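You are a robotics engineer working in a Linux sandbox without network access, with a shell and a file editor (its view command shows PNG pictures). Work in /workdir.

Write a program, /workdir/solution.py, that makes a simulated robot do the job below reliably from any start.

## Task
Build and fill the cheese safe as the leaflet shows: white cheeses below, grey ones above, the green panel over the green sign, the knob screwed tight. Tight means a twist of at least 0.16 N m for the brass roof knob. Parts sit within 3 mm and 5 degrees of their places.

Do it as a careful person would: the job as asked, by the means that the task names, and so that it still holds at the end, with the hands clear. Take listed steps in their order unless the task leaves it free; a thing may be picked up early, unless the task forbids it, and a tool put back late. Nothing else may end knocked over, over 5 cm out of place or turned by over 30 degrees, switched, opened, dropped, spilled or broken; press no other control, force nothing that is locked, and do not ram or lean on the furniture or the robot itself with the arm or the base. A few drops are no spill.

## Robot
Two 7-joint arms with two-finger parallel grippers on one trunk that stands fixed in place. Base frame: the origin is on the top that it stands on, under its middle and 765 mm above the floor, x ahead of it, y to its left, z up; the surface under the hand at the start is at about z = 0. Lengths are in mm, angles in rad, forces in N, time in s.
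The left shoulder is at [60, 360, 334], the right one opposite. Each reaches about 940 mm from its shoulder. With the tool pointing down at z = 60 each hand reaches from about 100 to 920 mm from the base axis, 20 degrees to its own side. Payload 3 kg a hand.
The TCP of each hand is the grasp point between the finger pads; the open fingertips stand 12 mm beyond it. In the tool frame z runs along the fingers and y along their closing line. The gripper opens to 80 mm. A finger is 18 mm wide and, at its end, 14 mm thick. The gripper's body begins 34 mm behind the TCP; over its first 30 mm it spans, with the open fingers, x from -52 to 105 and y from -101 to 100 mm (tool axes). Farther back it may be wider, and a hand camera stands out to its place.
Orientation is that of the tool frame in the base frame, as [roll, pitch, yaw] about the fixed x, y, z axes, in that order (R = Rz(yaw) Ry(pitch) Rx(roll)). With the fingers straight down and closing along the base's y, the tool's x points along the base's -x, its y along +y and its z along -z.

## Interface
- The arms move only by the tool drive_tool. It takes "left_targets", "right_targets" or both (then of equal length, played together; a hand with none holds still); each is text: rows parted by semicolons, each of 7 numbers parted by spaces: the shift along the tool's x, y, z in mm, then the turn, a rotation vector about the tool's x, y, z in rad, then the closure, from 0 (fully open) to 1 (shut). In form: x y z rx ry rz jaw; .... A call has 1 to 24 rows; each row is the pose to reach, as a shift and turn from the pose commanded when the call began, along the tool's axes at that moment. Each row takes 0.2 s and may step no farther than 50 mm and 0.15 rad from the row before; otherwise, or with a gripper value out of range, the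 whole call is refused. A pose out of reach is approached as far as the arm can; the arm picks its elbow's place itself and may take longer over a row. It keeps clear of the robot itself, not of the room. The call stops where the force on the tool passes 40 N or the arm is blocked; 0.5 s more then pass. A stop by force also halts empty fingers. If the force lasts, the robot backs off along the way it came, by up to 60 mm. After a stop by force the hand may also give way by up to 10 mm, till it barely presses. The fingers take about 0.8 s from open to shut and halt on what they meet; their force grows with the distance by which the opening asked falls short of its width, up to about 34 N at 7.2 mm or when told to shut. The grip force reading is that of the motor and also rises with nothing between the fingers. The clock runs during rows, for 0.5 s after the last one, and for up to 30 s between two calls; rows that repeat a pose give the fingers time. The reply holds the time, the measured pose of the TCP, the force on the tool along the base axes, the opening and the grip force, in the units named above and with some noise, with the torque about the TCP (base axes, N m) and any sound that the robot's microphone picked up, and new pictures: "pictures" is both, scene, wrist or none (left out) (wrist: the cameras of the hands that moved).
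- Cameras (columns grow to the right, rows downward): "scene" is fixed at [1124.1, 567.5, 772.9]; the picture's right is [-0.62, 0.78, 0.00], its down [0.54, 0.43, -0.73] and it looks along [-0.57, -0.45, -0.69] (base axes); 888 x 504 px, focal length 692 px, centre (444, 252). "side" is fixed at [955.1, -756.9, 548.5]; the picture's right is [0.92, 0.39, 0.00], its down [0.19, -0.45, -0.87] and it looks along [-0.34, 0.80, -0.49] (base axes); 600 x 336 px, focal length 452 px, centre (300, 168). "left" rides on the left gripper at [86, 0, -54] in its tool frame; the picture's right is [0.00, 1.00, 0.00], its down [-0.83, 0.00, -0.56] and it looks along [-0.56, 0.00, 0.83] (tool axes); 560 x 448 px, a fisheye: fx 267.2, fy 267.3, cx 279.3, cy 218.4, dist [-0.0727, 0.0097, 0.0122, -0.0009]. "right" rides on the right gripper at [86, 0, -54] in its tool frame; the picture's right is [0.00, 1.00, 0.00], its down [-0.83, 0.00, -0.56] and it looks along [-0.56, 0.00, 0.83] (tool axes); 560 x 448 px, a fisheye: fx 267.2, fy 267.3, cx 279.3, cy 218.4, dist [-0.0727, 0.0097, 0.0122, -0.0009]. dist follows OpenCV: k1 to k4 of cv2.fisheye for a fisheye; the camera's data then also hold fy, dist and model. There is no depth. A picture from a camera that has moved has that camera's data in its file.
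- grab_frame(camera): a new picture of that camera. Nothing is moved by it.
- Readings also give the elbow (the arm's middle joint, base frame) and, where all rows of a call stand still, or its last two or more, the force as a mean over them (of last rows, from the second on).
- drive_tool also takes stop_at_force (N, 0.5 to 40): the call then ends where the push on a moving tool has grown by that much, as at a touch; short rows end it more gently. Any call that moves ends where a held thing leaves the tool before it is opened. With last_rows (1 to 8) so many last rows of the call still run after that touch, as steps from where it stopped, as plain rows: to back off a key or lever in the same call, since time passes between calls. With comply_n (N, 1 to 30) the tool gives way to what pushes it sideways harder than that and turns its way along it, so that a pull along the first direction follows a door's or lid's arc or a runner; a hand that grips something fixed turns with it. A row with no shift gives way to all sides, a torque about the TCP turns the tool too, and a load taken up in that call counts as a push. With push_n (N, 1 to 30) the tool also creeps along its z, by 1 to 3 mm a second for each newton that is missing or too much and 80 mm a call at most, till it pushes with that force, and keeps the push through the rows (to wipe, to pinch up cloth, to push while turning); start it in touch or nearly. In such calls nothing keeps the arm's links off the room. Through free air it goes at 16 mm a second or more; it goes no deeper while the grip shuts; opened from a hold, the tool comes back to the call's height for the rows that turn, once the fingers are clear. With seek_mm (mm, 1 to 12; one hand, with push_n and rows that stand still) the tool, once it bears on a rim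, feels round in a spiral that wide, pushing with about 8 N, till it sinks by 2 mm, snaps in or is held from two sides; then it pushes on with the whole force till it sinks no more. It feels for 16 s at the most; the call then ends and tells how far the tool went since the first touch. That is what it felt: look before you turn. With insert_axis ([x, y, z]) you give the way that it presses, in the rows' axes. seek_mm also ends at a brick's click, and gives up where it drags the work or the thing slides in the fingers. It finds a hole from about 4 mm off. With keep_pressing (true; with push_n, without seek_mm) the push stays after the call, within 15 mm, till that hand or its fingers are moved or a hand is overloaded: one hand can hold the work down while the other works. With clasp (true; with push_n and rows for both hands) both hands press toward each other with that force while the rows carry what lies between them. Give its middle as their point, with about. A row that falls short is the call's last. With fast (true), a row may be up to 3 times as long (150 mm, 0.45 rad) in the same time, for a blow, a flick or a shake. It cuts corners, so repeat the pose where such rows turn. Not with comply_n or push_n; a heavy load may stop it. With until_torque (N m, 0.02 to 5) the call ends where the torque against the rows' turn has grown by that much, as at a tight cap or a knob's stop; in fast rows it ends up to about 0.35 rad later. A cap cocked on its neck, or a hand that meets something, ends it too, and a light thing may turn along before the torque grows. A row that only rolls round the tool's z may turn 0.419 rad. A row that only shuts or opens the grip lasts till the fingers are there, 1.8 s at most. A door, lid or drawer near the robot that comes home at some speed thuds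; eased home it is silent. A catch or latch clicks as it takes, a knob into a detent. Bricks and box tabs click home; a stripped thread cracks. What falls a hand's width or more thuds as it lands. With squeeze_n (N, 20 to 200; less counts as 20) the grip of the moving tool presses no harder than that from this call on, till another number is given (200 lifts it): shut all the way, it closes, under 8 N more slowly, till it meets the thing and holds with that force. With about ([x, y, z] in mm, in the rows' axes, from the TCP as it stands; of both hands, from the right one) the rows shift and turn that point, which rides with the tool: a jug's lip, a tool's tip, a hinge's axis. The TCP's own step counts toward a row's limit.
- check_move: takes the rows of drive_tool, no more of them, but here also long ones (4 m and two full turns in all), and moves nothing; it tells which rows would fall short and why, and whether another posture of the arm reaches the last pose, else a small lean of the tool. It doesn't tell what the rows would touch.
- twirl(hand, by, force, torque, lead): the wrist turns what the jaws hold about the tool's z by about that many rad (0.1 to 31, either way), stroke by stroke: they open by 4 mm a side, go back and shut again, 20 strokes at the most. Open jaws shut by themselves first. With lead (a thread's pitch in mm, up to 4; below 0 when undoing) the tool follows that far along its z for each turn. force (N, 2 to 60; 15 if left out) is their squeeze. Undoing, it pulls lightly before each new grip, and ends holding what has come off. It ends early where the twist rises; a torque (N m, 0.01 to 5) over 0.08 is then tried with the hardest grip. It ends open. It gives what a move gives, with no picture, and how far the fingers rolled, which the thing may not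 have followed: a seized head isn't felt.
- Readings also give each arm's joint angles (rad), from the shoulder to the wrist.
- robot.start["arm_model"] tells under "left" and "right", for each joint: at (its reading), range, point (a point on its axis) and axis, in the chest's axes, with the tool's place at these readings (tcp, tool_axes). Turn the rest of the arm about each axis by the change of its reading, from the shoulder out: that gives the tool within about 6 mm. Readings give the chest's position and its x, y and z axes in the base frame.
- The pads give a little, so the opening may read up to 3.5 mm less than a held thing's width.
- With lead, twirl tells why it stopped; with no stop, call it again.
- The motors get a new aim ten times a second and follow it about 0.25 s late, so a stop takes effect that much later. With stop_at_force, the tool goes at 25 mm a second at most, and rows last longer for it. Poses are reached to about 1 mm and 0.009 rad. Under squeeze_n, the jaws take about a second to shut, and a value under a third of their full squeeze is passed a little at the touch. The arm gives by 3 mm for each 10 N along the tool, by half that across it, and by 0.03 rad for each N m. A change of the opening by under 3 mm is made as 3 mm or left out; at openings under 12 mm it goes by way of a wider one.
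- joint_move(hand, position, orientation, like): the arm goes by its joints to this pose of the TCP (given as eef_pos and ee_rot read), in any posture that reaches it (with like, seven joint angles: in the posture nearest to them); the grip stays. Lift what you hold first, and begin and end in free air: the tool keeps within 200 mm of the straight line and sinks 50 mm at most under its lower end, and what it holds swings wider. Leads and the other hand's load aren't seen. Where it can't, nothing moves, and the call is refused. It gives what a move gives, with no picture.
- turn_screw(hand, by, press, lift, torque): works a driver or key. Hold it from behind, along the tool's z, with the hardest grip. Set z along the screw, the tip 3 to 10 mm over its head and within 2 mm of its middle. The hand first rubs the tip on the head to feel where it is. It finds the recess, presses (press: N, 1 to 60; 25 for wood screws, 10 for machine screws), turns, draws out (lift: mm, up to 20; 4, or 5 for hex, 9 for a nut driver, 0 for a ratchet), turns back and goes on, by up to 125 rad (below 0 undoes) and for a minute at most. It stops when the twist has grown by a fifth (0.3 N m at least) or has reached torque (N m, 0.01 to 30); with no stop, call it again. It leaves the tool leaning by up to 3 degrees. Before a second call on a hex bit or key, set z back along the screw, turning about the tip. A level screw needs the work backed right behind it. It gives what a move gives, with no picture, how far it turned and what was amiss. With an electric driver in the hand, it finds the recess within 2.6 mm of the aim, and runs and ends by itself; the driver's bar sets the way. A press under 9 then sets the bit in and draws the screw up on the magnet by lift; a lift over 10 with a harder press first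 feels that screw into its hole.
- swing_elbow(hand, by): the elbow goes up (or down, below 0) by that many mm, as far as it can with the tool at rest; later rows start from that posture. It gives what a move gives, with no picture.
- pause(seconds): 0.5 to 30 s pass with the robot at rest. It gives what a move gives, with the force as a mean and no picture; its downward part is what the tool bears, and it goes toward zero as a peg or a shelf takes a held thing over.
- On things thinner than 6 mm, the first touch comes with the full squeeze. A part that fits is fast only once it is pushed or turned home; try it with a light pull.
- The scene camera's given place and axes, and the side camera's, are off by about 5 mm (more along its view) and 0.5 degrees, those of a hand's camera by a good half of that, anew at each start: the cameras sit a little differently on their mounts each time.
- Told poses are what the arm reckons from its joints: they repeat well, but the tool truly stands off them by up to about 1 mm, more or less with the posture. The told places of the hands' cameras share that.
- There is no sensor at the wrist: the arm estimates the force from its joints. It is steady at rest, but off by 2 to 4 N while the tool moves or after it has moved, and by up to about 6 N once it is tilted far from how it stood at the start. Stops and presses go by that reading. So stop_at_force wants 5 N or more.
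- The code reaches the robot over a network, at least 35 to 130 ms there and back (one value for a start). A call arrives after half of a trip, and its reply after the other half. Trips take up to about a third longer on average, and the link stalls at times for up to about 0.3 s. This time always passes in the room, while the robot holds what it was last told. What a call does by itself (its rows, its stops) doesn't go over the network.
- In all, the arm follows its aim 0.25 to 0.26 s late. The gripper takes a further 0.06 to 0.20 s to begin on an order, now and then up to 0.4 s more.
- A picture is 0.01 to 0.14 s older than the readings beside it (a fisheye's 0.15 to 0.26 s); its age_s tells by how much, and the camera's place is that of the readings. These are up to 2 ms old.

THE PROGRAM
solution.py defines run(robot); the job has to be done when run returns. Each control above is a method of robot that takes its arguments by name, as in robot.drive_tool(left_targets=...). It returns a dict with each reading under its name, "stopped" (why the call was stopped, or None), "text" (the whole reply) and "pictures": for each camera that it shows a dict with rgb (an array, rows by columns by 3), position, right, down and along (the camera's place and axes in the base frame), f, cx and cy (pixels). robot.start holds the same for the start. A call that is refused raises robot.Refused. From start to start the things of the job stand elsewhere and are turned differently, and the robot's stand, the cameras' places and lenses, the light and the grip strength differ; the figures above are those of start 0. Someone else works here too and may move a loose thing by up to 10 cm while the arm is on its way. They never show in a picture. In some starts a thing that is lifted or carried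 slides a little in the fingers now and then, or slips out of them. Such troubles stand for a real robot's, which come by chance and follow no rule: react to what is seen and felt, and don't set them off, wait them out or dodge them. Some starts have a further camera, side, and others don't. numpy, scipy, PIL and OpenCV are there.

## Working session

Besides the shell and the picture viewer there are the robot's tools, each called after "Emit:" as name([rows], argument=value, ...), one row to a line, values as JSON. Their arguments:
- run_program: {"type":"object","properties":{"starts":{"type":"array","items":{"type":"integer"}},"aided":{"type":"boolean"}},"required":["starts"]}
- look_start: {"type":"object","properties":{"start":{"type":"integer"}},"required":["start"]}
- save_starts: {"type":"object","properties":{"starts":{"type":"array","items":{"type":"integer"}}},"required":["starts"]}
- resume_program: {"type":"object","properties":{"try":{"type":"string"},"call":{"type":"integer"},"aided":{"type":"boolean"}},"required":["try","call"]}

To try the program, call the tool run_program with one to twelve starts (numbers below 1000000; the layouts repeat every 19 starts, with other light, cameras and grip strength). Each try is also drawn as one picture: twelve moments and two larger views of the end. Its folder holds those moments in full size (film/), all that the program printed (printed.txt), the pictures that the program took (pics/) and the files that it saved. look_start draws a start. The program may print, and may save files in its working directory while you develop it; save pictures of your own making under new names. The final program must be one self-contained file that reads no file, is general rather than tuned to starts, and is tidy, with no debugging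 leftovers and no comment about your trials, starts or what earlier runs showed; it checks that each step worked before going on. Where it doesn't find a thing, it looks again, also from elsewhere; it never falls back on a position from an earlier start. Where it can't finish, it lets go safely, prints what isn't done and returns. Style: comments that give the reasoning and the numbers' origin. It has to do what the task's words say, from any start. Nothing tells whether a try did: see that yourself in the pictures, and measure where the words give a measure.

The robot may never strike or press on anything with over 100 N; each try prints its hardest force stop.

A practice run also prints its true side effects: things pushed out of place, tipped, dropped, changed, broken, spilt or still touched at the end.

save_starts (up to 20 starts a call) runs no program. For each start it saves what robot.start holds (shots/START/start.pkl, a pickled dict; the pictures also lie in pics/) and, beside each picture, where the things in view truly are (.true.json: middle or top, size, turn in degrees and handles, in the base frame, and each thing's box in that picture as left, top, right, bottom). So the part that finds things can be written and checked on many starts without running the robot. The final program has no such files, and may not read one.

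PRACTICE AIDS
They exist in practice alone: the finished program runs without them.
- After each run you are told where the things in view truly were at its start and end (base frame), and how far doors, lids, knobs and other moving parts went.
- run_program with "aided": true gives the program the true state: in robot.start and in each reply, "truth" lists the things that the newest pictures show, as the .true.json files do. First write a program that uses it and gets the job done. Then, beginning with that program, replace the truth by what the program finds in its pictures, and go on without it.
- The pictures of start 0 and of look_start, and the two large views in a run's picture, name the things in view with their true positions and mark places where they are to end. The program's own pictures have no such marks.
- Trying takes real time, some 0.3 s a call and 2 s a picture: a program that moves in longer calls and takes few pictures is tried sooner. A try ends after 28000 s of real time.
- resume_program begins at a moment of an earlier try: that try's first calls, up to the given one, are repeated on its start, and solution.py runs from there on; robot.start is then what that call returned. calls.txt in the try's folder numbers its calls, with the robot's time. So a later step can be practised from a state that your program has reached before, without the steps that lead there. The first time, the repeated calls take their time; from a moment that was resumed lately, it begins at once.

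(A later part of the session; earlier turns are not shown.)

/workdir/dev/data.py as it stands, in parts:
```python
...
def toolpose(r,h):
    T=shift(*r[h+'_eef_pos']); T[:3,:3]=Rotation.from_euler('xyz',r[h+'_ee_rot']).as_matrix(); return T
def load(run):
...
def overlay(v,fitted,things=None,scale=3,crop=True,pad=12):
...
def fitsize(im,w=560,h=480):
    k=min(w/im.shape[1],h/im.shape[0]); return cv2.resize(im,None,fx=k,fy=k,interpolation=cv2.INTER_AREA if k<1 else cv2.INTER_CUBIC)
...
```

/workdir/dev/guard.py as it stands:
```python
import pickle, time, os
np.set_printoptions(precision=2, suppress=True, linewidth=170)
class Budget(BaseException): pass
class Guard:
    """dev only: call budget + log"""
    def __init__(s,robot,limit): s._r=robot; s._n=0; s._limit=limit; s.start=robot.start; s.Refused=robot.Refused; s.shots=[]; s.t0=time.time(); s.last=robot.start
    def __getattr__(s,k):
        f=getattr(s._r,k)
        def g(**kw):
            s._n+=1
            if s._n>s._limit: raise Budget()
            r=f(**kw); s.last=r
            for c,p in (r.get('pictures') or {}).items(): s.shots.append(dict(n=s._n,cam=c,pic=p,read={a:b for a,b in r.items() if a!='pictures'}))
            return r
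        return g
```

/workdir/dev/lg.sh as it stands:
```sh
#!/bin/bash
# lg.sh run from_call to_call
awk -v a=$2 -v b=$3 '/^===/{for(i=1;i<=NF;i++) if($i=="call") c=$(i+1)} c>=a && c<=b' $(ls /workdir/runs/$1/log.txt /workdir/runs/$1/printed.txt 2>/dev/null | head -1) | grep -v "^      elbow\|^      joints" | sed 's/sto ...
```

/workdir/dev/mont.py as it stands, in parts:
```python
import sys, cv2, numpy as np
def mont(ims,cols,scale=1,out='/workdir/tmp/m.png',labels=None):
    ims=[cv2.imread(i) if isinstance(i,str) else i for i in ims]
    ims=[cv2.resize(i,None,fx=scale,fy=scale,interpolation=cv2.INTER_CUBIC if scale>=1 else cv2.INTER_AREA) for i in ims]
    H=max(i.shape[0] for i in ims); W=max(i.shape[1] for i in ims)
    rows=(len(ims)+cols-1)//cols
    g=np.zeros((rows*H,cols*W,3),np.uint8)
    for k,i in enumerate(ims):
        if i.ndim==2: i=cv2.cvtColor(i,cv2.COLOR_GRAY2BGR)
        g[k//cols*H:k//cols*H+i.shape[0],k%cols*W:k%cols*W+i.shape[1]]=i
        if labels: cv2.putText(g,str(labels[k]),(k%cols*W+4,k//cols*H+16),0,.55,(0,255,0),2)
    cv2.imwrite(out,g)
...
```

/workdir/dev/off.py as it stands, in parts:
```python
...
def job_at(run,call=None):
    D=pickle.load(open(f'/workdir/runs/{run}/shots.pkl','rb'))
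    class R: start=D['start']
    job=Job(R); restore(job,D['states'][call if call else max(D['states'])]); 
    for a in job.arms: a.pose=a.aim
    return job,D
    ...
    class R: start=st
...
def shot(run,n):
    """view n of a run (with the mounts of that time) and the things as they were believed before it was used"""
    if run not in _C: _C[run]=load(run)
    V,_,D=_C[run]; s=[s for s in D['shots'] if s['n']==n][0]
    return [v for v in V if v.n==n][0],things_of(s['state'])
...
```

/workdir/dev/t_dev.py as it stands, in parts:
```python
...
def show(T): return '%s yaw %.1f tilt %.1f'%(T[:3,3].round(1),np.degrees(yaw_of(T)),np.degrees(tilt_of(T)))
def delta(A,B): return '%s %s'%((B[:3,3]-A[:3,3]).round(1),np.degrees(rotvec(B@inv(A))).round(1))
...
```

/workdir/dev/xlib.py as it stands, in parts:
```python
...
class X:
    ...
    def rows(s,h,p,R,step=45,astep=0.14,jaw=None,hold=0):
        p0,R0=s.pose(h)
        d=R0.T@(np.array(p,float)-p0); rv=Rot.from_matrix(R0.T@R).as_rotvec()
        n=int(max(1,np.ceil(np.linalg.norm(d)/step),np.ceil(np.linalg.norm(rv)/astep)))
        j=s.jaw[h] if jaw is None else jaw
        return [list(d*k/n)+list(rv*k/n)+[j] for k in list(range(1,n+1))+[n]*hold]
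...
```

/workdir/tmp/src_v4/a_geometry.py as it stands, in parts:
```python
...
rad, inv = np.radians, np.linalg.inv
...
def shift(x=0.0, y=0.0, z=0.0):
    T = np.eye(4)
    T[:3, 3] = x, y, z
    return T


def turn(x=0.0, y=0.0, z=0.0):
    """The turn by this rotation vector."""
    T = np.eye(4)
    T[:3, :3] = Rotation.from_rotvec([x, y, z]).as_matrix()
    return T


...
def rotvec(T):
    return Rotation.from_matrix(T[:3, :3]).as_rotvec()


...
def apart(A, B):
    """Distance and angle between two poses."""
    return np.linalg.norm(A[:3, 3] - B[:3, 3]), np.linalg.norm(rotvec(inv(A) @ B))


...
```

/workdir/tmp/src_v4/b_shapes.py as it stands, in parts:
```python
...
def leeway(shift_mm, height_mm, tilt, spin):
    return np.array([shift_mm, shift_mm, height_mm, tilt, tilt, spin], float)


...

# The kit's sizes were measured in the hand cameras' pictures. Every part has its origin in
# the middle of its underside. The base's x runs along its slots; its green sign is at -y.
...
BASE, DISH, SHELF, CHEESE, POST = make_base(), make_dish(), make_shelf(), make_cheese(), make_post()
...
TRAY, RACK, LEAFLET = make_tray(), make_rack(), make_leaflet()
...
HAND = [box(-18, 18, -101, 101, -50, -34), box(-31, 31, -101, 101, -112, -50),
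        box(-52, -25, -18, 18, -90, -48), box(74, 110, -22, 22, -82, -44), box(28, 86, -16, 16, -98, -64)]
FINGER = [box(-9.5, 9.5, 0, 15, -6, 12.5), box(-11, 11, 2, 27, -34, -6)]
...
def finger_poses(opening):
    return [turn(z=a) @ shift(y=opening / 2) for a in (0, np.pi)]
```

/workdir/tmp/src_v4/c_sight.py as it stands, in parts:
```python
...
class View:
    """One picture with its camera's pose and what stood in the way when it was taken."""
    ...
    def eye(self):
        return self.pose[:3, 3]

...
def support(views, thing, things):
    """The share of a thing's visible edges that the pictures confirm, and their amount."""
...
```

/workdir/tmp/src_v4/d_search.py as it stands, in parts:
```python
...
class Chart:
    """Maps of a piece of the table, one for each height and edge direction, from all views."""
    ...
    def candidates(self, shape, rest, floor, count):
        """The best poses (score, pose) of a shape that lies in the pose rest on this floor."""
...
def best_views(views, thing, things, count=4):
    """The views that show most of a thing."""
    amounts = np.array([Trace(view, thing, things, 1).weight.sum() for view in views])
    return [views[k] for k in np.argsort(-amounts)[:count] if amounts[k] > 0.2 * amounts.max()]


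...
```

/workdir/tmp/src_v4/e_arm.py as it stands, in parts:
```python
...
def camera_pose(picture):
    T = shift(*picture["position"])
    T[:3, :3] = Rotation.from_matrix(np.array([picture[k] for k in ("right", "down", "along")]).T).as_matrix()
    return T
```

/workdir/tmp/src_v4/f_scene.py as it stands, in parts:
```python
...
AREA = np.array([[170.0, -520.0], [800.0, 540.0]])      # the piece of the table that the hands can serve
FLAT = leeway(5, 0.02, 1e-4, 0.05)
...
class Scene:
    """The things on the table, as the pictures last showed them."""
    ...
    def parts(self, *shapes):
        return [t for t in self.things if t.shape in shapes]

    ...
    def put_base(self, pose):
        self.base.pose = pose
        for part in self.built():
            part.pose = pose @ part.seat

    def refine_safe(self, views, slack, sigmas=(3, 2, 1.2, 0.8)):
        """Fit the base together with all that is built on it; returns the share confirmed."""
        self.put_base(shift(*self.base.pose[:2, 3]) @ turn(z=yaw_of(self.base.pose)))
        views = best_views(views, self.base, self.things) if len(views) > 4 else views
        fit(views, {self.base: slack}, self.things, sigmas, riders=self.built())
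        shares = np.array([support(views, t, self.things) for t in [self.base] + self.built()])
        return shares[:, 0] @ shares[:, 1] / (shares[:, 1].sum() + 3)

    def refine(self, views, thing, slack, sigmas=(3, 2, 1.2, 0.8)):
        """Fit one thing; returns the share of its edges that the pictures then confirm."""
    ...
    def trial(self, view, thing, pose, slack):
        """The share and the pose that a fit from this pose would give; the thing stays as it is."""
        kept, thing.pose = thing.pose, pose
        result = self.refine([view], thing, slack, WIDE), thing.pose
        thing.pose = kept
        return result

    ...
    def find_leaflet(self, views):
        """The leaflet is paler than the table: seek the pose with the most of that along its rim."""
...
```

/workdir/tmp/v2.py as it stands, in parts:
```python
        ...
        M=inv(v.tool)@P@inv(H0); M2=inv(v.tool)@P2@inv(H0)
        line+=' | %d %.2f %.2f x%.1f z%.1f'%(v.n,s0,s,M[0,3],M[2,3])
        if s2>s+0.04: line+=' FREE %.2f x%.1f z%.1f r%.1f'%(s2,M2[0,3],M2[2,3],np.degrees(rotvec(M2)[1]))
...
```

```bash
cd /workdir && cat > tmp/a2.py <<'E'
exec(open('/workdir/dev/off.py').read())
D=pickle.load(open('/workdir/runs/032_start53/shots.pkl','rb'))
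for s in D['shots']:
    if s['n']>140 and s['n']<200:
        r=s['read']; h=s['cam']; aim=s['state']['arms'][h][0] if 'state' in s else None
        print(s['n'],h,r[h+'_eef_pos'],np.round(r[h+'_ee_rot'],2),delta(aim,toolpose(r,h)) if aim is not None else '',r['stopped'])
st=D['states'][157]; print({k:show(v[0]) for k,v in st['arms'].items()})
st=D['states'][166]; print({k:show(v[0]) for k,v in st['arms'].items()})
st=D['states'][175]; print({k:show(v[0]) for k,v in st['arms'].items()})
print([s for s in D['shots'] if s['n']==156][0]['read']['text'])
print(D['start']['arm_model']['right']['range'], D['start']['chest position'])
E
python tmp/a2.py
```

```text
149 right [495.7, 71.6, 96.9] [-3.12  0.21 -3.01] [-0.1  0.8  0. ] [-0.7  0.  -0.5] None
152 right [514.1, 23.8, 326.0] [-3.13 -0.36 -2.65] [-0.6  2.7  0.6] [-0.6  0.2 -0.5] None
154 right [542.5, -197.0, 278.2] [-3.13 -0.36 -2.65] [-2.2  1.9  2.8] [-0.6  0.2 -0.5] None
156 right [712.5, -198.5, 278.4] [-3.13 -0.36 -2.65] [-2.2  0.4  3. ] [-0.6  0.2 -0.5] None
159 right [584.5, -107.5, 306.8] [-3.13 -0.35  2.63] [-1.3  1.7  1.4] [-0.5  0.  -0.4] None
161 right [424.4, -145.8, 327.4] [-3.13 -0.34  2.63] [-1.4  3.4  2. ] [-0.6 -0.1 -0.4] None
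163 right [452.3, -366.6, 279.5] [-3.13 -0.35  2.63] [-3.5  2.6  4.1] [-0.5  0.  -0.4] None
165 right [622.0, -368.1, 279.5] [-3.14 -0.35  2.63] [-3.8  1.1  4.1] [-0.4 -0.  -0.4] None
168 right [622.3, -16.9, 306.1] [-3.13 -0.35  3.13] [-0.6  2.   0.7] [-0.6 -0.1 -0.3] None
170 right [462.3, -55.9, 327.1] [-3.13 -0.35  3.13] [-0.6  3.   1.7] [-0.6 -0.1 -0.3] None
172 right [490.5, -276.9, 278.8] [-3.13 -0.35  3.13] [-2.4  2.   3.4] [-0.6 -0.1 -0.3] None
174 right [660.2, -277.5, 279.1] [-3.13 -0.35  3.13] [-2.7  1.4  3.7] [-0.6 -0.1 -0.3] None
177 right [514.2, 23.6, 326.3] [-3.13 -0.36 -2.66] [-0.5  2.5  0.9] [-0.6  0.1 -0.7] None
179 right [542.4, -197.0, 278.6] [-3.13 -0.36 -2.66] [-2.3  1.9  3.2] [-0.6  0.1 -0.7] None
181 right [712.6, -198.0, 278.7] [-3.13 -0.36 -2.66] [-2.1  0.9  3.3] [-0.6  0.1 -0.7] None
184 right [584.4, -107.4, 307.4] [-3.13 -0.34  2.63] [-1.4  1.8  2. ] [-0.5 -0.  -0.3] None
186 right [424.2, -146.1, 327.6] [-3.13 -0.34  2.63] [-1.6  3.1  2.2] [-0.5 -0.  -0.3] None
190 right [622.1, -17.3, 306.6] [-3.13 -0.35  3.13] [-0.8  1.6  1.2] [-0.6  0.1 -0.3] None
192 right [462.2, -55.6, 326.8] [-3.13 -0.35  3.13] [-0.7  3.3  1.4] [-0.6  0.1 -0.3] None
194 right [490.4, -276.7, 278.9] [-3.13 -0.35  3.13] [-2.5  2.2  3.5] [-0.6  0.1 -0.3] None
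196 right [660.4, -278.2, 278.8] [-3.13 -0.35  3.13] [-2.5  0.7  3.4] [-0.6  0.1 -0.3] None
199 right [514.2, 23.2, 325.9] [-3.13 -0.35 -2.65] [-0.5  2.1  0.5] [-0.5  0.  -0.5] None
{'left': '[440. 390. 290.] yaw 0.0 tilt 180.0', 'right': '[ 440. -390.  290.] yaw 0.0 tilt 180.0'}
{'left': '[440. 390. 290.] yaw 0.0 tilt 180.0', 'right': '[ 440. -390.  290.] yaw 0.0 tilt 180.0'}
{'left': '[440. 390. 290.] yaw 0.0 tilt 180.0', 'right': '[ 440. -390.  290.] yaw 0.0 tilt 180.0'}
clock: 321.4
left_eef_pos: [439.4, 389.5, 290.7]
left_ee_rot: [-3.138, 0.002, 3.14]
left_wrist_force: [0.1, -0.1, 0.2]
left_mean force: [0.06, -0.1, 0.22]
left_wrist_torque: [0.11, -0.07, 0.2]
left_opening: 80.0
left_finger_force: 0.0
left_joint angles: [-0.421, -0.492, 0.337, 2.653, 0.194, 0.965, -0.234]
left_elbow: [-1.9, 302.1, 648.8]
right_eef_pos: [712.5, -198.5, 278.4]
right_ee_rot: [-3.133, -0.358, -2.654]
right_wrist_force: [-1.2, 0.9, -1.3]
right_mean force: [-1.27, 0.88, -1.26]
right_wrist_torque: [0.12, -0.25, -0.09]
right_opening: 79.7
right_finger_force: 0.0
right_joint angles: [0.176, 0.709, 0.147, 1.124, -0.169, 1.665, -0.169]
right_elbow: [321.0, -301.0, 521.0]
right joints allow a turn about the tool's z of: [2.443, -3.665]
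chest position: [0.1, -0.1, 334.2]
chest axes: [[1.0, 0.0, 0.0], [0.0, 1.0, 0.0], [0.0, 0.0, 1.0]]
[[-2.86234, 2.86234], [-1.72788, 1.72788], [-2.86234, 2.86234], [0.10472, 3.03687], [-2.86234, 2.86234], [-0.57596, 3.12414], [-3.64774, 2.07694]] [0.1, -0.1, 334.2]
```

```bash
cd /workdir && cat > tmp/a3.py <<'E'
exec(open('/workdir/dev/off.py').read())
early=[];late=[]
for f in sorted(glob.glob('/workdir/runs/032_*/shots.pkl')):
    D=pickle.load(open(f,'rb')); first=min(k for k,s in D['states'].items() if len(s['things'])>10); rows=[]
    for s in D['shots']:
        if 'state' not in s: continue
        r=s['read']; h=s['cam']; aim=s['state']['arms'][h][0]; P=toolpose(r,h)
        e=np.r_[P[:3,3]-aim[:3,3],np.degrees(rotvec(P@inv(aim)))]
        (early if s['n']<first else late).append(e); rows.append((s['n'],e))
    E=np.array([e for n,e in rows if n>=first]); E0=np.array([e for n,e in rows if n<first])
    print(f[14:25],'early mean',E0.mean(0),'| late rms',np.sqrt((E**2).mean(0)),'max',np.linalg.norm(E[:,:3],axis=1).max().round(1),np.linalg.norm(E[:,3:],axis=1).max().round(2))
for n,E in (('early',early),('late',late)):
    E=np.array(E); print(n,len(E),'mean',E.mean(0),'sd',E.std(0))
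D=pickle.load(open('/workdir/runs/032_start46/shots.pkl','rb'))
for s in D['shots']:
    if 'state' in s and 100<s['n']<200:
        r=s['read']; h=s['cam']; print(s['n'],h,delta(s['state']['arms'][h][0],toolpose(r,h)))
E
python tmp/a3.py
```

```text
032_start44 early mean [-0.2  -0.21  0.07 -0.1  -0.03  0.02] | late rms [1.34 0.79 0.94 0.18 0.21 0.26] max 4.6 0.69
032_start45 early mean [-0.26  0.11 -0.18 -0.05 -0.03  0.05] | late rms [0.77 0.5  0.72 0.15 0.17 0.18] max 3.1 0.63
032_start46 early mean [-0.08  0.01 -0.23  0.03 -0.    0.07] | late rms [0.9  0.72 0.94 0.27 0.24 0.17] max 4.0 0.81
032_start48 early mean [-0.02 -0.19  0.14  0.01 -0.02  0.01] | late rms [0.79 0.55 0.6  0.17 0.17 0.17] max 2.4 0.56
032_start49 early mean [-0.12 -0.06 -0.11  0.06 -0.    0.06] | late rms [0.62 0.47 0.54 0.15 0.23 0.2 ] max 2.0 0.87
032_start51 early mean [-0.09  0.05 -0.2  -0.05  0.02  0.03] | late rms [1.01 0.57 0.89 0.22 0.16 0.19] max 2.7 0.72
032_start52 early mean [-0.3  -0.04 -0.14  0.07 -0.06  0.  ] | late rms [1.01 0.53 0.94 0.16 0.2  0.2 ] max 4.2 0.71
032_start53 early mean [-0.18 -0.16  0.22 -0.04  0.02 -0.03] | late rms [1.64 1.64 2.35 0.47 0.15 0.39] max 6.0 0.92
032_start55 early mean [-0.05 -0.08  0.06 -0.05  0.03  0.15] | late rms [0.78 0.77 0.86 0.2  0.19 0.23] max 3.4 0.87
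032_start56 early mean [-0.03 -0.03 -0.22  0.02 -0.08  0.02] | late rms [0.87 0.44 0.66 0.17 0.17 0.16] max 2.1 0.63
032_start61 early mean [-0.12  0.3  -0.19 -0.   -0.05  0.11] | late rms [1.02 0.81 1.04 0.16 0.21 0.22] max 3.8 0.62
032_start69 early mean [-0.35 -0.11  0.06 -0.05 -0.03  0.04] | late rms [0.72 0.86 0.78 0.18 0.18 0.19] max 2.8 0.63
early 210 mean [-0.12 -0.08  0.01 -0.01 -0.02  0.03] sd [0.31 0.29 0.36 0.13 0.12 0.12]
late 1453 mean [-0.36  0.2  -0.02 -0.05  0.02  0.02] sd [0.89 0.69 0.93 0.2  0.19 0.21]
101 right [ 0.4 -0.1 -0.1] [ 0.   0.2 -0. ]
110 right [-0.8 -0.1  0.5] [ 0. -0.  0.]
114 left [-0.3 -1.4  0.5] [-0.3 -0.1 -0.2]
115 left [-0.5 -1.5  0.2] [-0.3 -0.1 -0.2]
120 left [-0.2 -2.1  0.8] [-0.3 -0.1 -0.2]
122 left [-0.7 -1.5  0.5] [-0.3 -0.1 -0.2]
125 left [-0.5 -1.1  1.4] [-0.3  0.  -0.1]
130 left [-0.6 -1.3  1.1] [-0.2  0.1  0.2]
132 left [-0.8 -1.2  0.4] [-0.2 -0.2  0.1]
133 left [-0.7 -1.1  0.3] [-0.2 -0.1  0.1]
137 left [-0.9 -1.1 -0. ] [-0.2 -0.1  0.2]
139 left [-0.5 -1.2  0.2] [-0.2 -0.1  0.2]
141 left [-0.5 -1.7  0.3] [-0.2  0.2  0. ]
146 left [-0.5  0.1 -0.2] [ 0. -0. -0.]
148 left [-0.1  0.4  0.1] [ 0.2 -0.1 -0.1]
149 left [-0.6  1.   0.4] [ 0.2 -0.1 -0.1]
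153 left [-0.6  0.6  0.3] [ 0.3 -0.1 -0.1]
155 left [-0.9  0.5  0.2] [ 0.2 -0.1 -0.1]
157 left [-0.5  0.4 -0.4] [ 0.4 -0.1  0.3]
161 left [-0.6  0.5 -1. ] [0.4 0.  0.1]
163 left [-0.6 -0.4 -0.1] [ 0.2 -0.1 -0.1]
164 left [-0.3 -0.1 -0.1] [ 0.2 -0.1  0.1]
167 left [-0.6  0.4  0.3] [ 0.2 -0.1 -0.2]
169 left [-0.6  0.5 -0.3] [ 0.2 -0.1 -0.2]
171 left [-0.4  0.4 -1.1] [ 0.5 -0.   0.2]
172 left [-0.4  0.7 -1.3] [0.  0.1 0. ]
180 left [ 0.4  0.  -0.2] [-0.  0. -0.]
182 left [-0.6  0.7  0.1] [ 0.  -0.4  0.1]
183 left [-0.8  1.  -0.1] [-0.1 -0.3  0.2]
188 left [-1.2  0.2  0.1] [-0.1 -0.3 -0.1]
190 left [-0.8  0.4  0.4] [-0.1 -0.3 -0.1]
192 left [ 0.1  0.  -0.1] [-0.1 -0.3  0.2]
193 left [-0.4 -0.   0.1] [ 0.2 -0.2  0.4]
```

```bash
cd /workdir && cat > tmp/a4.py <<'E'
exec(open('/workdir/dev/off.py').read())
for run,truth in (('032_start48',shift(501,11)@turn(z=rad(79))),('032_start53',shift(494,70)@turn(z=rad(99)))):
    D=pickle.load(open(f'/workdir/runs/{run}/shots.pkl','rb')); st=D['start']
    mount={h:inv(toolpose(st,h))@camera_pose(st['pictures'][h]) for h in('left','right')}
    print(run,{h:delta(mount[h],D['mounts'][h]) for h in mount})
    marks=sorted(D['states'])
    for a,b in list(zip(marks,marks[1:]))[:3]:
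        V=[]
        for s in D['shots']:
            if a<s['n']<=b and len(V)<7:
                h=s['cam']; T=toolpose(s['read'],h); v=View(s['pic'],h,T@mount[h]); v.tool=T; v.n=s['n']
                v.blockers=[(HAND[:2],T)]+[(FINGER,T@F) for F in finger_poses(s['read'][h+'_opening'])]; V.append(v)
        sc=Scene(); sc.things=[sc.base]
        for score,pose in Chart(V,*AREA).candidates(BASE,np.eye(4),0,6)[:3]:
            sc.put_base(pose); sh=sc.refine_safe(V,FLAT); print('  ',a,'%.2f %.2f'%(score,sh),show(sc.base.pose))
        sc.put_base(truth); sh=sc.refine_safe(V,FLAT); print('   truth %.2f'%sh,[(v.name[0],)+tuple(np.round(support([v],sc.base,sc.things),2).tolist()) for v in V])
        if a==0 and run.endswith('48'):
            mont([fitsize(overlay(v,[sc.base],scale=2,crop=False),420,340) for v in V[:6]],3) if False else cv2.imwrite('tmp/m.png',np.vstack([np.hstack([cv2.resize(overlay(v,[sc.base],scale=1,crop=False),(448,358)) for v in V[k:k+3]]) for k in (0,4)]))
E
python tmp/a4.py
```

```text
032_start48 {'left': '[ 0.1 -0.5 -5.2] [-0.5 -0.2  0.2]', 'right': '[-4.1  3.2  5.8] [ 0.1 -0.3 -0. ]'}
   0 0.32 0.43 [496.7  11.    0. ] yaw 78.6 tilt 0.0
   0 0.14 0.30 [500.8  32.    0. ] yaw 78.1 tilt 0.0
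   0 0.14 0.26 [505.5  46.    0. ] yaw 75.8 tilt 0.0
   truth 0.43 [('r', 0.57, 368.69), ('r', 0.38, 335.98), ('r', 0.35, 258.57), ('r', 0.38, 272.68), ('l', 0.27, 233.83), ('l', 0.53, 217.38), ('l', 0.35, 288.84)]
   16 0.33 0.44 [499.3  11.2   0. ] yaw 78.5 tilt 0.0
   16 0.15 0.29 [ 661.8 -203.9   -0. ] yaw 89.7 tilt 0.0
   16 0.15 0.28 [ 660.9 -240.5   -0. ] yaw 89.4 tilt 0.0
   truth 0.44 [('r', 0.45, 355.99), ('r', 0.59, 246.27), ('r', 0.41, 288.11), ('l', 0.41, 54.62), ('l', 0.66, 160.86), ('l', 0.3, 261.78)]
   30 0.35 0.44 [499.2  11.4   0. ] yaw 78.5 tilt 0.0
   30 0.16 0.27 [505.5  46.    0. ] yaw 78.6 tilt 0.0
   30 0.15 0.30 [657.7 432.2  -0. ] yaw 89.0 tilt 0.0
   truth 0.44 [('r', 0.3, 358.69), ('r', 0.59, 305.09), ('r', 0.31, 216.85), ('r', 0.17, 140.19), ('l', 0.65, 265.4), ('l', 0.24, 107.2), ('l', 0.27, 358.21)]
032_start53 {'left': '[ 2.4 -0.2 -3.5] [-0.4 -0.5 -0.2]', 'right': '[-0.3 -2.   6.5] [-0.  -0.3  0.1]'}
   0 0.30 0.43 [494.5  71.8   0. ] yaw 98.7 tilt 0.0
   0 0.14 0.27 [ 656.1 -188.7   -0. ] yaw 90.9 tilt 0.0
   0 0.13 0.30 [499.8  36.6   0. ] yaw 98.0 tilt 0.0
   truth 0.43 [('r', 0.36, 352.1), ('r', 0.58, 318.71), ('r', 0.35, 230.48), ('r', 0.29, 207.47), ('l', 0.44, 274.6), ('l', 0.42, 231.43), ('l', 0.36, 359.08)]
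   16 0.29 0.43 [493.5  71.    0. ] yaw 98.5 tilt 0.0
   16 0.14 0.27 [635.6 413.    0. ] yaw 88.6 tilt 0.0
   16 0.14 0.23 [ 655.5 -229.1   -0. ] yaw 90.8 tilt 0.0
   truth 0.43 [('r', 0.51, 346.31), ('r', 0.4, 191.08), ('r', 0.2, 245.79), ('l', 0.73, 105.14), ('l', 0.74, 220.85), ('l', 0.32, 330.98)]
   30 0.31 0.50 [493.9  73.7   0. ] yaw 98.8 tilt 0.0
   30 0.15 0.31 [660.8 431.   -0. ] yaw 87.9 tilt 0.0
   30 0.14 0.32 [499.6  35.7   0. ] yaw 98.4 tilt 0.0
   truth 0.50 [('r', 0.61, 325.9), ('r', 0.47, 285.26), ('r', 0.31, 140.92), ('r', 0.33, 71.82), ('l', 0.36, 308.55), ('l', 0.32, 184.36), ('l', 0.52, 378.15)]
```

View /workdir/tmp/m.png

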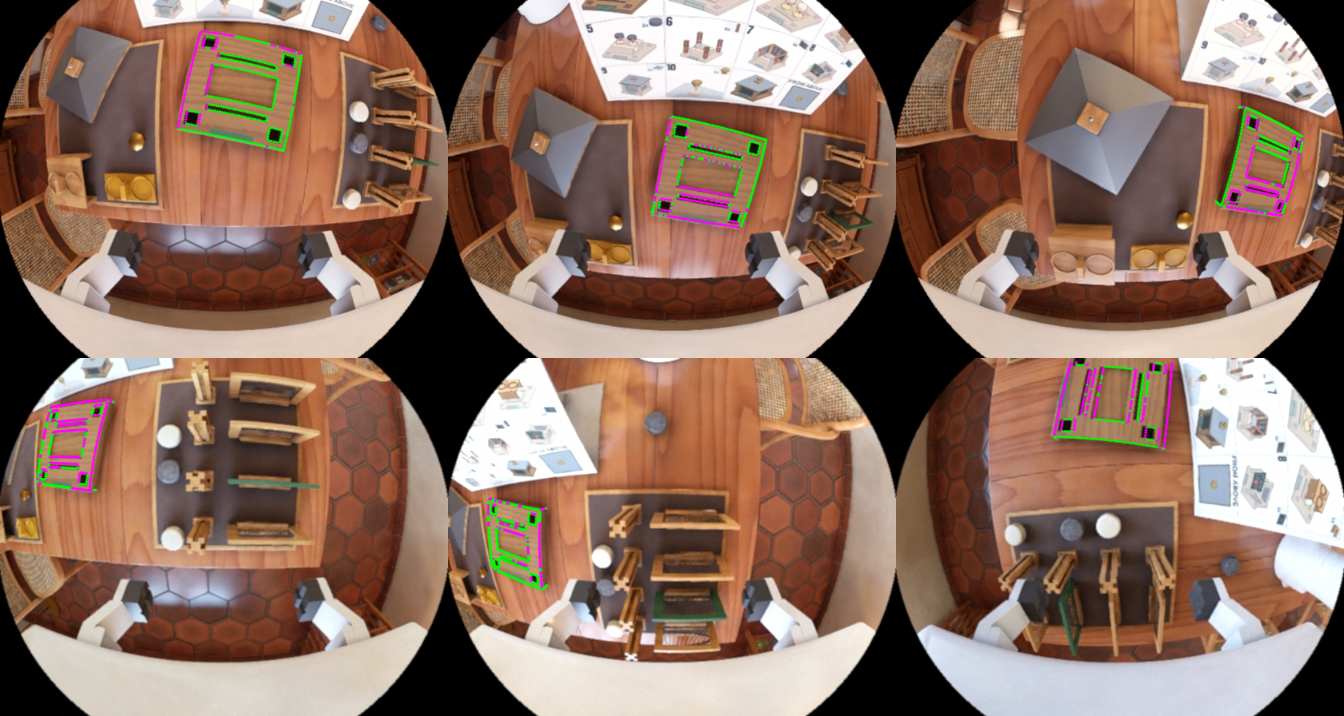

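```bash
cd /workdir && cat > tmp/a5.py <<'E'
exec(open('/workdir/dev/off.py').read())
log=lambda *a:None
for f in sorted(glob.glob('/workdir/runs/0[23][24]_*/shots.pkl')):
    D=pickle.load(open(f,'rb')); st=D['start']
    if 0 not in D.get('states',{}): continue
    mount={h:inv(toolpose(st,h))@camera_pose(st['pictures'][h]) for h in('left','right')}
    V=[]
    for s in D['shots'][:7]:
        h=s['cam']; T=toolpose(s['read'],h); v=View(s['pic'],h,T@mount[h]); v.tool=T; v.n=s['n']
        v.blockers=[(HAND[:2],T)]+[(FINGER,T@F) for F in finger_poses(s['read'][h+'_opening'])]; V.append(v)
    sc=Scene(); sc.things=[sc.base]; R=[]
    for score,pose in Chart(V,*AREA).candidates(BASE,np.eye(4),0,6):
        sc.put_base(pose); sh=sc.refine_safe(V,FLAT); one=sc.trial(best_views(V,sc.base,sc.things)[0],sc.base,sc.base.pose,FLAT)[0]; R.append((sh+score,sh,one,sc.base.pose))
    R.sort(key=lambda r:-r[0]); sc.put_base(R[0][3]); sc.find_leaflet(V); L=sc.parts(LEAFLET)[0]
    far=[r[2] for r in R[1:] if apart(r[3],R[0][3])[0]>8]
    print(f[14:25],'joint %.2f one %.2f false one %.2f'%(R[0][1],R[0][2],max(far)),'leaflet %.2f'%sc.refine(V,L,leeway(1,.02,1e-4,.01)),'mount err',[np.round(apart(mount[h],D['mounts'][h])[0],1) for h in mount],flush=True)
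E
python tmp/a5.py 2>&1 | sed 's/np.float64//g'
```

```text
024_start34 joint 0.66 one 0.74 false one 0.49 leaflet 0.49 mount err [(4.0), (3.7)]
024_start35 joint 0.63 one 0.77 false one 0.46 leaflet 0.67 mount err [(2.7), (5.2)]
024_start36 joint 0.53 one 0.81 false one 0.45 leaflet 0.57 mount err [(2.3), (1.6)]
024_start37 joint 0.60 one 0.79 false one 0.48 leaflet 0.41 mount err [(4.2), (4.9)]
024_start38 joint 0.67 one 0.84 false one 0.50 leaflet 0.57 mount err [(3.4), (2.8)]
024_start39 joint 0.55 one 0.75 false one 0.39 leaflet 0.53 mount err [(1.4), (2.7)]
024_start40 joint 0.53 one 0.87 false one 0.45 leaflet 0.61 mount err [(2.7), (2.5)]
024_start41 joint 0.70 one 0.76 false one 0.38 leaflet 0.56 mount err [(1.8), (2.8)]
024_start42 joint 0.76 one 0.87 false one 0.49 leaflet 0.58 mount err [(2.5), (3.6)]
024_start43 joint 0.45 one 0.62 false one 0.42 leaflet 0.42 mount err [(4.4), (6.7)]
024_start47 joint 0.81 one 0.88 false one 0.48 leaflet 0.66 mount err [(3.5), (3.3)]
024_start50 joint 0.54 one 0.80 false one 0.45 leaflet 0.51 mount err [(3.3), (6.2)]
032_start44 joint 0.61 one 0.68 false one 0.42 leaflet 0.55 mount err [(1.5), (5.9)]
032_start45 joint 0.81 one 0.89 false one 0.52 leaflet 0.71 mount err [(4.7), (4.1)]
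032_start46 joint 0.51 one 0.68 false one 0.46 leaflet 0.50 mount err [(1.9), (4.7)]
032_start48 joint 0.43 one 0.55 false one 0.41 leaflet 0.40 mount err [(5.3), (7.8)]
032_start49 joint 0.60 one 0.83 false one 0.43 leaflet 0.58 mount err [(4.6), (4.4)]
032_start51 joint 0.58 one 0.88 false one 0.46 leaflet 0.54 mount err [(4.5), (4.2)]
032_start52 joint 0.80 one 0.81 false one 0.43 leaflet 0.59 mount err [(8.1), (2.9)]
032_start53 joint 0.43 one 0.83 false one 0.35 leaflet 0.50 mount err [(4.3), (6.8)]
032_start55 joint 0.69 one 0.88 false one 0.45 leaflet 0.55 mount err [(5.7), (2.8)]
032_start56 joint 0.57 one 0.80 false one 0.42 leaflet 0.55 mount err [(3.6), (3.3)]
032_start61 joint 0.56 one 0.63 false one 0.40 leaflet 0.56 mount err [(2.1), (7.4)]
032_start69 joint 0.76 one 0.89 false one 0.47 leaflet 0.61 mount err [(2.7), (1.5)]
```

```bash
cd /workdir && echo --- 44; dev/lg.sh 032_start44 30 240 150 | grep -v "^ safe\|^ found" | head -120
```

```text
--- 44
=== advance dish call 32 t 65 real 125
plan dish for seat right [646.2 -251.6 8.] yaw -1.2 tilt 0.0 hand 6.5] yaw 88.8 tilt 0.0 open 28 cost 0.3
 look 0.64 [-0. -0.3 -0.] [-0. 0. -0.6]
 look 0.60 [0. 0.3 -0.] [-0. 0. 0.5]
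 between 0.54 [0.2 0.4 -0.] [0.7 0.3 0.3]
 grip 12.0 33.6 [-1.4 -2.7 1.]
 held 0.45 [-0.1 -0.4 0.] [-0.1 -0.1 -0.] 
 held 0.61 [-0.1 -0.1 -0.8] [-0.1 -4.2 0.2] SLID 0.61
 held 0.63 [0.1 0. 0.] [0. 0. 0.] 
 settled [0.1 0.1 7.7] [-0.1 0.1 -0.]
 stop: touch r4 short [0.6 0.2 9.4] [-0.2 -0.3 -0.1] F [-1.3 -2.2 1.3] T [0.3, -0.16, -0.16] 
 down: h 3.3 [-1.3 -2.2 1.3]
 held 0.54 [0.1 0.1 0.] [0. 0. -0.1] 
 settled [-0.2 -0.5 7.6] [0.1 0.2 -0.1]
 stop: touch r3 short [-0.1 -0.4 8.5] [0. -0.1 -0.] F [-0.7 -2.5 -1.2] T [0.48, 0.04, -0.09] 
 down: h 2.8 [-0.7 -2.5 -1.2]
 held 0.53 [0.1 0.1 0.] [0.1 0. -0.3] 
 settled [0.2 0.1 7.9] [0.2 0.4 0.3]
 stop: touch r6 short [0.3 0.5 2.3] [0.1 0.5 0.3] F [-3. -3.1 -0.1] T [0.52, -0.31, 0.03] 
 down: h 3.7 [-3. -3.1 -0.1]
 held 0.53 [0.1 0. 0.] [-0. 0. -0.2] 
 settled [-1. 0.1 7.1] [-0. -0. 0.1]
 stop: touch r4 short [0. -0.7 7.] [0. 0.1 0.1] F [-1.1 -2.5 3.] T [0.39, -0.06, -0.08] 
 down: h 2.6 [-1.1 -2.5 3.]
 held 0.54 [0.1 0. 0.] [-0. 0. -0.2] 
 settled [-1. -1.3 7.3] [-0. -0.1 -0.3]
 stop: touch r5 short [-0.4 0.6 7.2] [0. 0. -0.2] F [-1.4 -2.2 1.6] T [0.28, -0.22, -0.04] 
 down: h 2.6 [-1.4 -2.2 1.6]
 held 0.54 [-0. 0. 0.] [0. 0. -0.1] 
 settled [-0.4 1.3 7.9] [0. -0.1 -0.2]
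 stop: touch r5 short [0.5 -1.4 3.9] [-0. 0. -0.1] F [-2. -5.3 -0.1] T [0.42, 0.0, -0.18] 
 down: h 5.6 [-2. -5.3 -0.1]
 held 0.62 [-0.5 -0.2 -0.] [-0.3 0. 0.5] 
dish: the dish does not go in; looking again.
=== take_stock call 97 t 202 real 329
=== advance dish call 106 t 223 real 368
 held 0.48 [-0.3 -0.1 -0.] [-0.1 0.1 0.2] 
 held 0.47 [0.4 0.1 1.5] [0.2 4.4 -0.1] SLID 0.51
 settled [-0.1 -0. 7.7] [0.1 -0. -0.2]
 stop: touch r7 short [0.4 0.9 3.6] [0.2 0.2 -0.2] F [-2.4 -2.6 0.4] T [0.2, -0.4, -0.14] 
 down: h -1.0 [-2.4 -2.6 0.4]
 check 0.67 free 0.67 [0.5 0.4 -0.7] [0.1 0.1 -0.4]
=== take_stock call 117 t 249 real 414
=== advance white cheese call 133 t 276 real 456
plan white cheese for seat left [680.1 206.3 8.] yaw 0.0 tilt 0.0 hand 5] yaw -90.0 tilt 15.0 open 56 cost 3.7
 look 0.90 [-1. 0.2 -0.] [-0. 0. 0.]
 look 0.88 [0.2 -0.2 0.] [-0. 0. -0.]
 between 0.80 [0. -0.4 0.] [-0.1 -0.4 0.]
 grip 38.4 19.2 [-0.2 1. 0.3]
 held 0.79 [-0.6 0.3 -0.] [-0. -0. 0.] 
 held 0.80 [0.1 -0.1 0.] [0. -0. 0.] 
 settled [-0.3 0.1 6.] [-0. -0.1 0.3]
 down: h 0.7 [-1.5 0.5 -0.8]
 check 0.89 free 0.89 [-0.2 0.5 -0.1] [0.5 -0.1 -0.]
=== advance white cheese call 153 t 324 real 521
plan white cheese for seat left [474. 200.4 8.] yaw 0.0 tilt 0.0 hand 5] yaw -60.0 tilt 45.0 open 56 cost 9.6
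 look 0.93 [0. -0. 0.] [0. 0. -0.]
 look 0.91 [-0. -0. -0.] [0. -0. 0.]
 between 0.13 [-3.8 0.1 0.] [-0.2 -0.2 0.]
white cheese: the white cheese is not between the fingers; looking again.
=== take_stock call 160 t 342 real 546
 gone: white cheese [475.9 194.6 8.] yaw 0.0 tilt 0.0
 tried [0.42]
=== advance white cheese call 177 t 375 real 591
plan white cheese for seat right [443.8 232.3 8.] yaw -0.0 tilt 0.0 hand .5] yaw 90.0 tilt 30.0 open 56 cost 14.6
 look 0.91 [-0.1 -0.9 -0.] [-0. 0. 0.]
 look 0.82 [0.1 0.3 0.] [-0. 0. -0.]
 between 0.71 [0.1 0.4 0.] [-2. 0.4 -0.]
 grip 38.2 19.1 [-0.7 -3. 0.8]
 held 0.75 [-0.6 -0.5 -0.] [-0.1 -0. 0.] 
 held 0.79 [0.1 -0. -0.] [-0.1 -0. 0.] 
 settled [-0.2 -0.4 5.9] [-0.3 -0.2 0.2]
 down: h 0.3 [0.7 -3.7 0.3]
 check 0.89 free 0.89 [-0.2 -0.3 -0.1] [0. 0.2 -0.]
=== advance shelf call 195 t 428 real 661
plan shelf for seat right [603.2 -387.2 8.] yaw 88.7 tilt 0.0 hand 9.5] yaw -1.3 tilt 0.0 open 28 cost 0.2
 look 0.78 [0.2 -0.6 -0.] [0. -0. 0.]
 look 0.70 [0.1 -0.1 0.] [0. -0. 0.1]
 between 0.60 [0.6 0.2 0.] [0.2 -0.6 -0.1]
 grip 11.8 33.1 [-2.9 -1.3 2.9]
 held 0.64 [-0.2 -0.4 0.] [-0.3 -0. 0.] 
 held 0.62 [-0. -0.1 0.] [-0.1 0. -0.] 
 held 0.66 [-0.1 -0. 0.] [-0.1 -0. 0.] 
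 settled [-0.2 0.1 7.] [-0.3 -0.2 0.4]
 stop: touch r7 short [-0.2 0.2 3.8] [-0.3 -0.2 0.4] F [-1.3 -2.1 -0.5] T [0.32, -0.28, -0.12] 
 down: h -0.0 [-1.3 -2.1 -0.5]
 check 0.62 free 0.54 [0.2 0.2 -1.] [-0. -0.7 0.5]
=== advance grey cheese call 213 t 467 real 717
plan grey cheese for seat left [533.8 188.7 8.] yaw 0.0 tilt 0.0 hand 7.5] yaw 75.0 tilt 0.0 open 56 cost 3.6
 look 0.70 [-0.6 0.8 -0.] [0. -0. -0.]
 look 0.62 [-0.2 0.1 -0.] [0. -0. -0.]
 between 0.48 [0. 0.5 0.] [-0.4 0. -0.]
 grip 38.4 19.0 [-1.9 0.2 0.4]
 held 0.47 [-0.5 0.4 0.] [-0. -0. -0.] 
 held 0.62 [0.1 -0.2 0.] [0. 0. 0.] 
 settled [0.7 -0.4 7.2] [0.2 0.2 0.2]
 down: h 0.0 [0.3 0.1 0.4]
 check 0.79 free 0.80 [0.2 -0.7 -0.9] [-0.2 0.2 0.]
=== advance grey cheese call 235 t 517 real 776
plan grey cheese for seat left [359. 205.5 8.] yaw 0.0 tilt 0.0 hand 5] yaw -60.0 tilt 30.0 open 56 cost 5.3
 look 0.71 [-0.1 -0.7 -0.] [-0. 0. 0.]
grey cheese: a green panel nearby is not where it was; looking again.
=== take_stock call 237 t 523 real 785
```

```bash
cd /workdir && for x in "032_start45 120 200" "032_start61 120 170" "032_start61 255 300" "032_start61 335 365" "032_start56 270 305" "032_start52 110 160"; do echo "--- $x"; dev/lg.sh $x 170 | grep -v "^ safe\|^ found\|settled\|stop: touch"; done
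```

```text
--- 032_start45 120 200
=== advance grey cheese call 126 t 287 real 431
plan grey cheese for seat left [596.4 244.7 8.] yaw 0.1 tilt 0.0 hand] yaw -104.9 tilt 45.0 open 56 cost 6.7
 look 0.73 [-0.3 0.5 -0.] [0. -0. 0.]
 look 0.65 [-0.1 0. -0.] [0. -0. 0.]
 between 0.59 [0.3 -0.3 -0.] [0.2 -0.3 0.]
 grip 38.4 17.4 [0. -1.2 1.3]
 held 0.60 [-1.8 -0. 1.2] [0. -0. 0.] SLID 0.66
 held 0.82 [0.2 -0.1 -0.] [-0. -0. -0.] 
 down: h 0.1 [0.4 -0.3 1.5]
 check 0.82 free 0.80 [0.8 0.5 -1.3] [2.2 -0.5 0.]
=== advance grey cheese call 144 t 330 real 502
plan grey cheese for seat left [385.8 388.9 4.1] yaw 0.0 tilt 9.3 hand 3] yaw 148.3 tilt 37.2 open 56 cost 14.1
grey cheese: the left arm is at the end of its reach; looking again.
=== take_stock call 146 t 342 real 517
=== advance grey cheese call 164 t 377 real 562
plan plain panel None left [441.7 414.5 8.] yaw 87.8 tilt 0.0 hand .5] yaw -92.2 tilt 0.0 open 22 cost 1.1
 look 0.84 [0.7 0.1 -0.] [-0. 0. -0.]
 look 0.82 [-0.2 0.2 -0.] [0. 0. 0.]
 between 0.76 [-0.2 -0.1 0.] [-0. 0. -0.]
 grip 5.4 30.5 [-0.5 0.5 0.5]
 held 0.77 [-0. -0.1 -0.] [-0.4 0. 0.1] 
 aside plain panel [474. 248. 8.] yaw 0.0 tilt 0.0
 held 0.88 [0.1 -0. 0.] [0.1 -0.1 0.1] 
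 down: h 0.2 [-0.9 0.9 2.5]
 look 0.86 [-0.4 -1. -0.] [-0. -0. -0.1]
=== advance grey cheese call 181 t 428 real 633
plan grey cheese for seat left [385.7 388.9 3.3] yaw 0.2 tilt 12.3 hand .2] yaw 57.1 tilt 30.9 open 56 cost 7.6
 look 0.77 [0.5 0.8 0.] [0.5 -0.3 -0.]
 look 0.73 [0.4 0.9 0.1] [3.9 -1.2 -0.]
 between 0.55 [0.1 -0.4 0.] [-1.2 -0.8 -0.]
 grip 39.4 17.9 [-2.3 1.9 -0.3]
 held 0.59 [0.4 -0.4 -0.] [0. -0. -0.] 
 held 0.66 [0.1 0.1 -0.] [0. -0. 0.] 
 down: h 0.9 [0.8 -0.9 3.7]
 check 0.80 free 0.77 [0.6 2.4 1.7] [7.4 -3.6 0.2]
--- 032_start61 120 170
=== advance grey cheese call 125 t 283 real 396
plan grey cheese for seat left [391.1 412.8 2.6] yaw -0.4 tilt 7.9 hand 9] yaw 147.2 tilt 34.9 open 56 cost 13.9
 look 0.57 [-0.2 0. -0.] [-0.4 -0.1 -0.]
 look 0.53 [2. -1.4 1.6] [-4.6 -8.2 -0.1]
 between 0.41 [-0. 0.1 0.] [0.1 -1.1 -0.]
 grip 38.9 17.9 [-2.1 -0.9 1.5]
 held 0.67 [-0.2 -0.4 -0.] [0. -0. 0.] 
grey cheese: the left arm is at the end of its reach; looking again.
=== take_stock call 134 t 309 real 438
=== advance grey cheese call 143 t 328 real 475
 held 0.76 [0. -0. -0.] [0. 0. -0.] 
 down: h 1.8 [-2.1 -1.8 4.9]
 check 0.73 free 0.62 [-0.4 -0.9 0.1] [-2.3 2.3 0.]
=== take_stock call 152 t 348 real 507
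=== advance post call 169 t 382 real 550
plan post for seat left [445.2 309.2 8.] yaw -1.0 tilt 0.0 hand] yaw -91.0 tilt 15.0 open 38 cost 1.7
 look 0.76 [-0.3 0.1 0.] [-0. 0. -0.2]
 look 0.60 [-0. 0. 0.] [0. 0. 0.3]
 between 0.66 [-0.1 0.5 -0.] [0.3 0.1 -0.5]
 grip 22.1 36.4 [-2.5 -0.4 2.1]
 held 0.70 [0.2 -0.3 0.] [0.1 -0. -0.1] 
 held 0.78 [0. 0.1 0.] [-0. 0. 0.] 
 held 0.76 [-0.2 -0. -0.] [-0.1 0.2 -0.] 
 down: h -0.1 [-1.2 0.2 1.]
 check 0.73 free 0.73 [1.5 0.1 -0.8] [0.3 -0.9 -0.4]
--- 032_start61 255 300
=== advance plain panel call 262 t 586 real 872
plan plain panel for seat left [687.1 408. 8.] yaw 88.8 tilt 0.0 hand .5] yaw -91.2 tilt 0.0 open 22 cost 0.4
 look 0.71 [-0. 0. -0.] [0. -0. -0.1]
 look 0.56 [0.1 0. 0.] [0. 0. 0.]
 between 0.62 [0.2 4.4 0.] [1.9 -0.1 0.]
plain panel: the plain panel is not between the fingers; looking again.
=== take_stock call 269 t 600 real 885
=== advance plain panel call 286 t 632 real 921
plan plain panel for seat left [527.4 411.3 8.] yaw 89.0 tilt 0.0 hand .5] yaw -91.0 tilt 0.0 open 22 cost 0.4
 look 0.72 [-0.6 0.2 -0.] [-0. -0. -0.4]
 look 0.65 [0.2 -0.1 0.] [-0. 0. 0.]
 between 0.63 [0. 3.3 0.] [1.7 -0. 0.1]
 grip 5.3 37.2 [-0.9 -0.6 3.6]
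 held 0.68 [-0.3 -0.1 -0.] [0. 0.2 -0.1] 
 held 0.75 [-0. -0.1 -0.] [-0. 0.1 0.1] 
 held 0.76 [-0.1 0. -0.] [0. -0. 0.] 
 held 0.76 [0.1 -0. -0.] [0. 0. -0.] 
 down: h -0.5 [-1.4 -1.9 2.8]
 check 0.76 free 0.81 [2.4 -2.1 3.] [-1.4 -0.6 0.1]
--- 032_start61 335 365
=== advance plain panel call 336 t 755 real 1073
plan plain panel for seat left [447.4 412.9 8.] yaw 88.7 tilt 0.0 hand .5] yaw -91.3 tilt 0.0 open 22 cost 0.9
 look 0.67 [-0.5 0.4 -0.] [0. 0. -0.]
 look 0.53 [0.1 -0.4 0.] [-0. 0. 0.]
 between 0.51 [-0.2 3.8 0.] [1.9 0.2 -0.1]
plain panel: the plain panel is not between the fingers; looking again.
=== take_stock call 343 t 769 real 1089
=== advance plain panel call 358 t 799 real 1123
plan plain panel for seat left [447.4 413.2 8.] yaw 88.7 tilt 0.0 hand 5.5] yaw 88.7 tilt 0.0 open 22 cost 1.3
 look 0.71 [0.2 0.2 -0.] [-0. 0. 0.1]
 look 0.66 [0. 0.3 -0.] [-0. 0. 0.1]
 between 0.63 [0. 0.3 0.] [0. -0. -0.1]
 grip 5.3 36.6 [-0.9 -2.8 2.3]
 held 0.61 [-0.1 -0.1 -0.] [-0.1 0.1 -0.] 
 held 0.75 [-0.1 0. -0.] [0.1 0.1 0.1] 
 held 0.69 [-0.1 -0. -0.] [0. -0.1 0.] 
 held 0.70 [0.1 -0. -0.] [0. 0. 0.] 
 down: h -0.7 [-0.4 -0.4 8.2]
 check 0.85 free 0.84 [-0.5 2.1 1.9] [1.2 -0.4 0.3]
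--- 032_start56 270 305
=== advance plain panel call 274 t 605 real 921
plan plain panel for seat left [447.4 413.2 8.] yaw 88.7 tilt 0.0 hand .5] yaw -91.3 tilt 0.0 open 22 cost 0.9
 look 0.69 [-0.1 -0.1 -0.] [0. 0. -0.1]
 look 0.66 [-0. 0. 0.] [0. 0. 0.]
 between 0.71 [-0.3 4. 0.] [2. 0.3 0.2]
plain panel: the plain panel is not between the fingers; looking again.
=== take_stock call 281 t 618 real 932
=== advance plain panel call 297 t 649 real 964
plan plain panel for seat left [447.5 413.3 8.] yaw 88.9 tilt 0.0 hand 5.5] yaw 88.9 tilt 0.0 open 22 cost 1.3
 look 0.83 [0.1 0.4 -0.] [-0. -0. -0.1]
 look 0.71 [-0.2 0.2 0.] [-0. 0. -0.]
 between 0.79 [0.2 0.2 0.] [-0. -0.2 0.]
 grip 5.5 29.6 [-1.8 -0.5 1.4]
 held 0.80 [-0.2 -0. -0.] [0.3 0.1 0.3] 
 held 0.69 [-0.1 0. -0.] [-0. 0.1 -0.] 
 held 0.61 [-0.1 -0.1 -0.] [0.1 -0.1 0.] 
 held 0.64 [0.1 -0. -0.] [0. 0.1 -0.] 
 down: h -0.7 [-1. -0.8 2.7]
 check 0.79 free 0.88 [-6.8 -1.5 4.9] [-0.8 2.6 0.4]
--- 032_start52 110 160
=== advance grey cheese call 119 t 269 real 404
plan grey cheese for seat left [628.8 392.4 8.] yaw -0.1 tilt 0.0 hand .5] yaw -0.1 tilt 15.0 open 56 cost 4.8
 look 0.75 [0. -0.3 -0.] [0. 0. 0.]
 look 0.00 [-0. -0. -0.] [0. 0. 0.]
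 between 0.00 [0. 0. 0.] [-0. 0. 0.]
 grip 38.4 20.2 [0.7 0.4 0.9]
 held 0.00 [0. 0. 0.] [-0. 0. 0.] 
grey cheese: the grey cheese is not in the hand as it was; looking again.
=== take_stock call 128 t 289 real 433
=== advance grey cheese call 136 t 304 real 463
 held 0.78 [-1.6 0.3 -0.] [-0. -0. 0.] 
 down: h 0.6 [1.1 0.7 0.9]
 check 0.84 free 0.84 [0. 0.7 -0.5] [-0.3 -0.2 0.]
=== take_stock call 144 t 323 real 491
```

```bash
cd /workdir && cat > tmp/a6.py <<'E'
exec(open('/workdir/dev/off.py').read())
ims=[]
for run,lo,hi in (('032_start44',32,60),('032_start53',61,90)):
    D=pickle.load(open(f'/workdir/runs/{run}/shots.pkl','rb'))
    ns=[s['n'] for s in D['shots'] if lo<s['n']<hi and s['state']['held']]
    print(run,ns)
    for n in ns[:3]:
        v,T=shot(run,n); d=[t for t in T if t.shape is DISH][0]
        ims.append(cv2.resize(overlay(v,[d],T,scale=3,crop=False)[390:1000,330:1350],None,fx=.62,fy=.62,interpolation=cv2.INTER_AREA))
cv2.imwrite('tmp/m.png',np.hstack([np.vstack(ims[:3]),np.vstack(ims[3:6])]))
E
python tmp/a6.py
```

```text
032_start44 [42, 44, 45, 54]
032_start53 [70, 74, 75, 81, 89]
```

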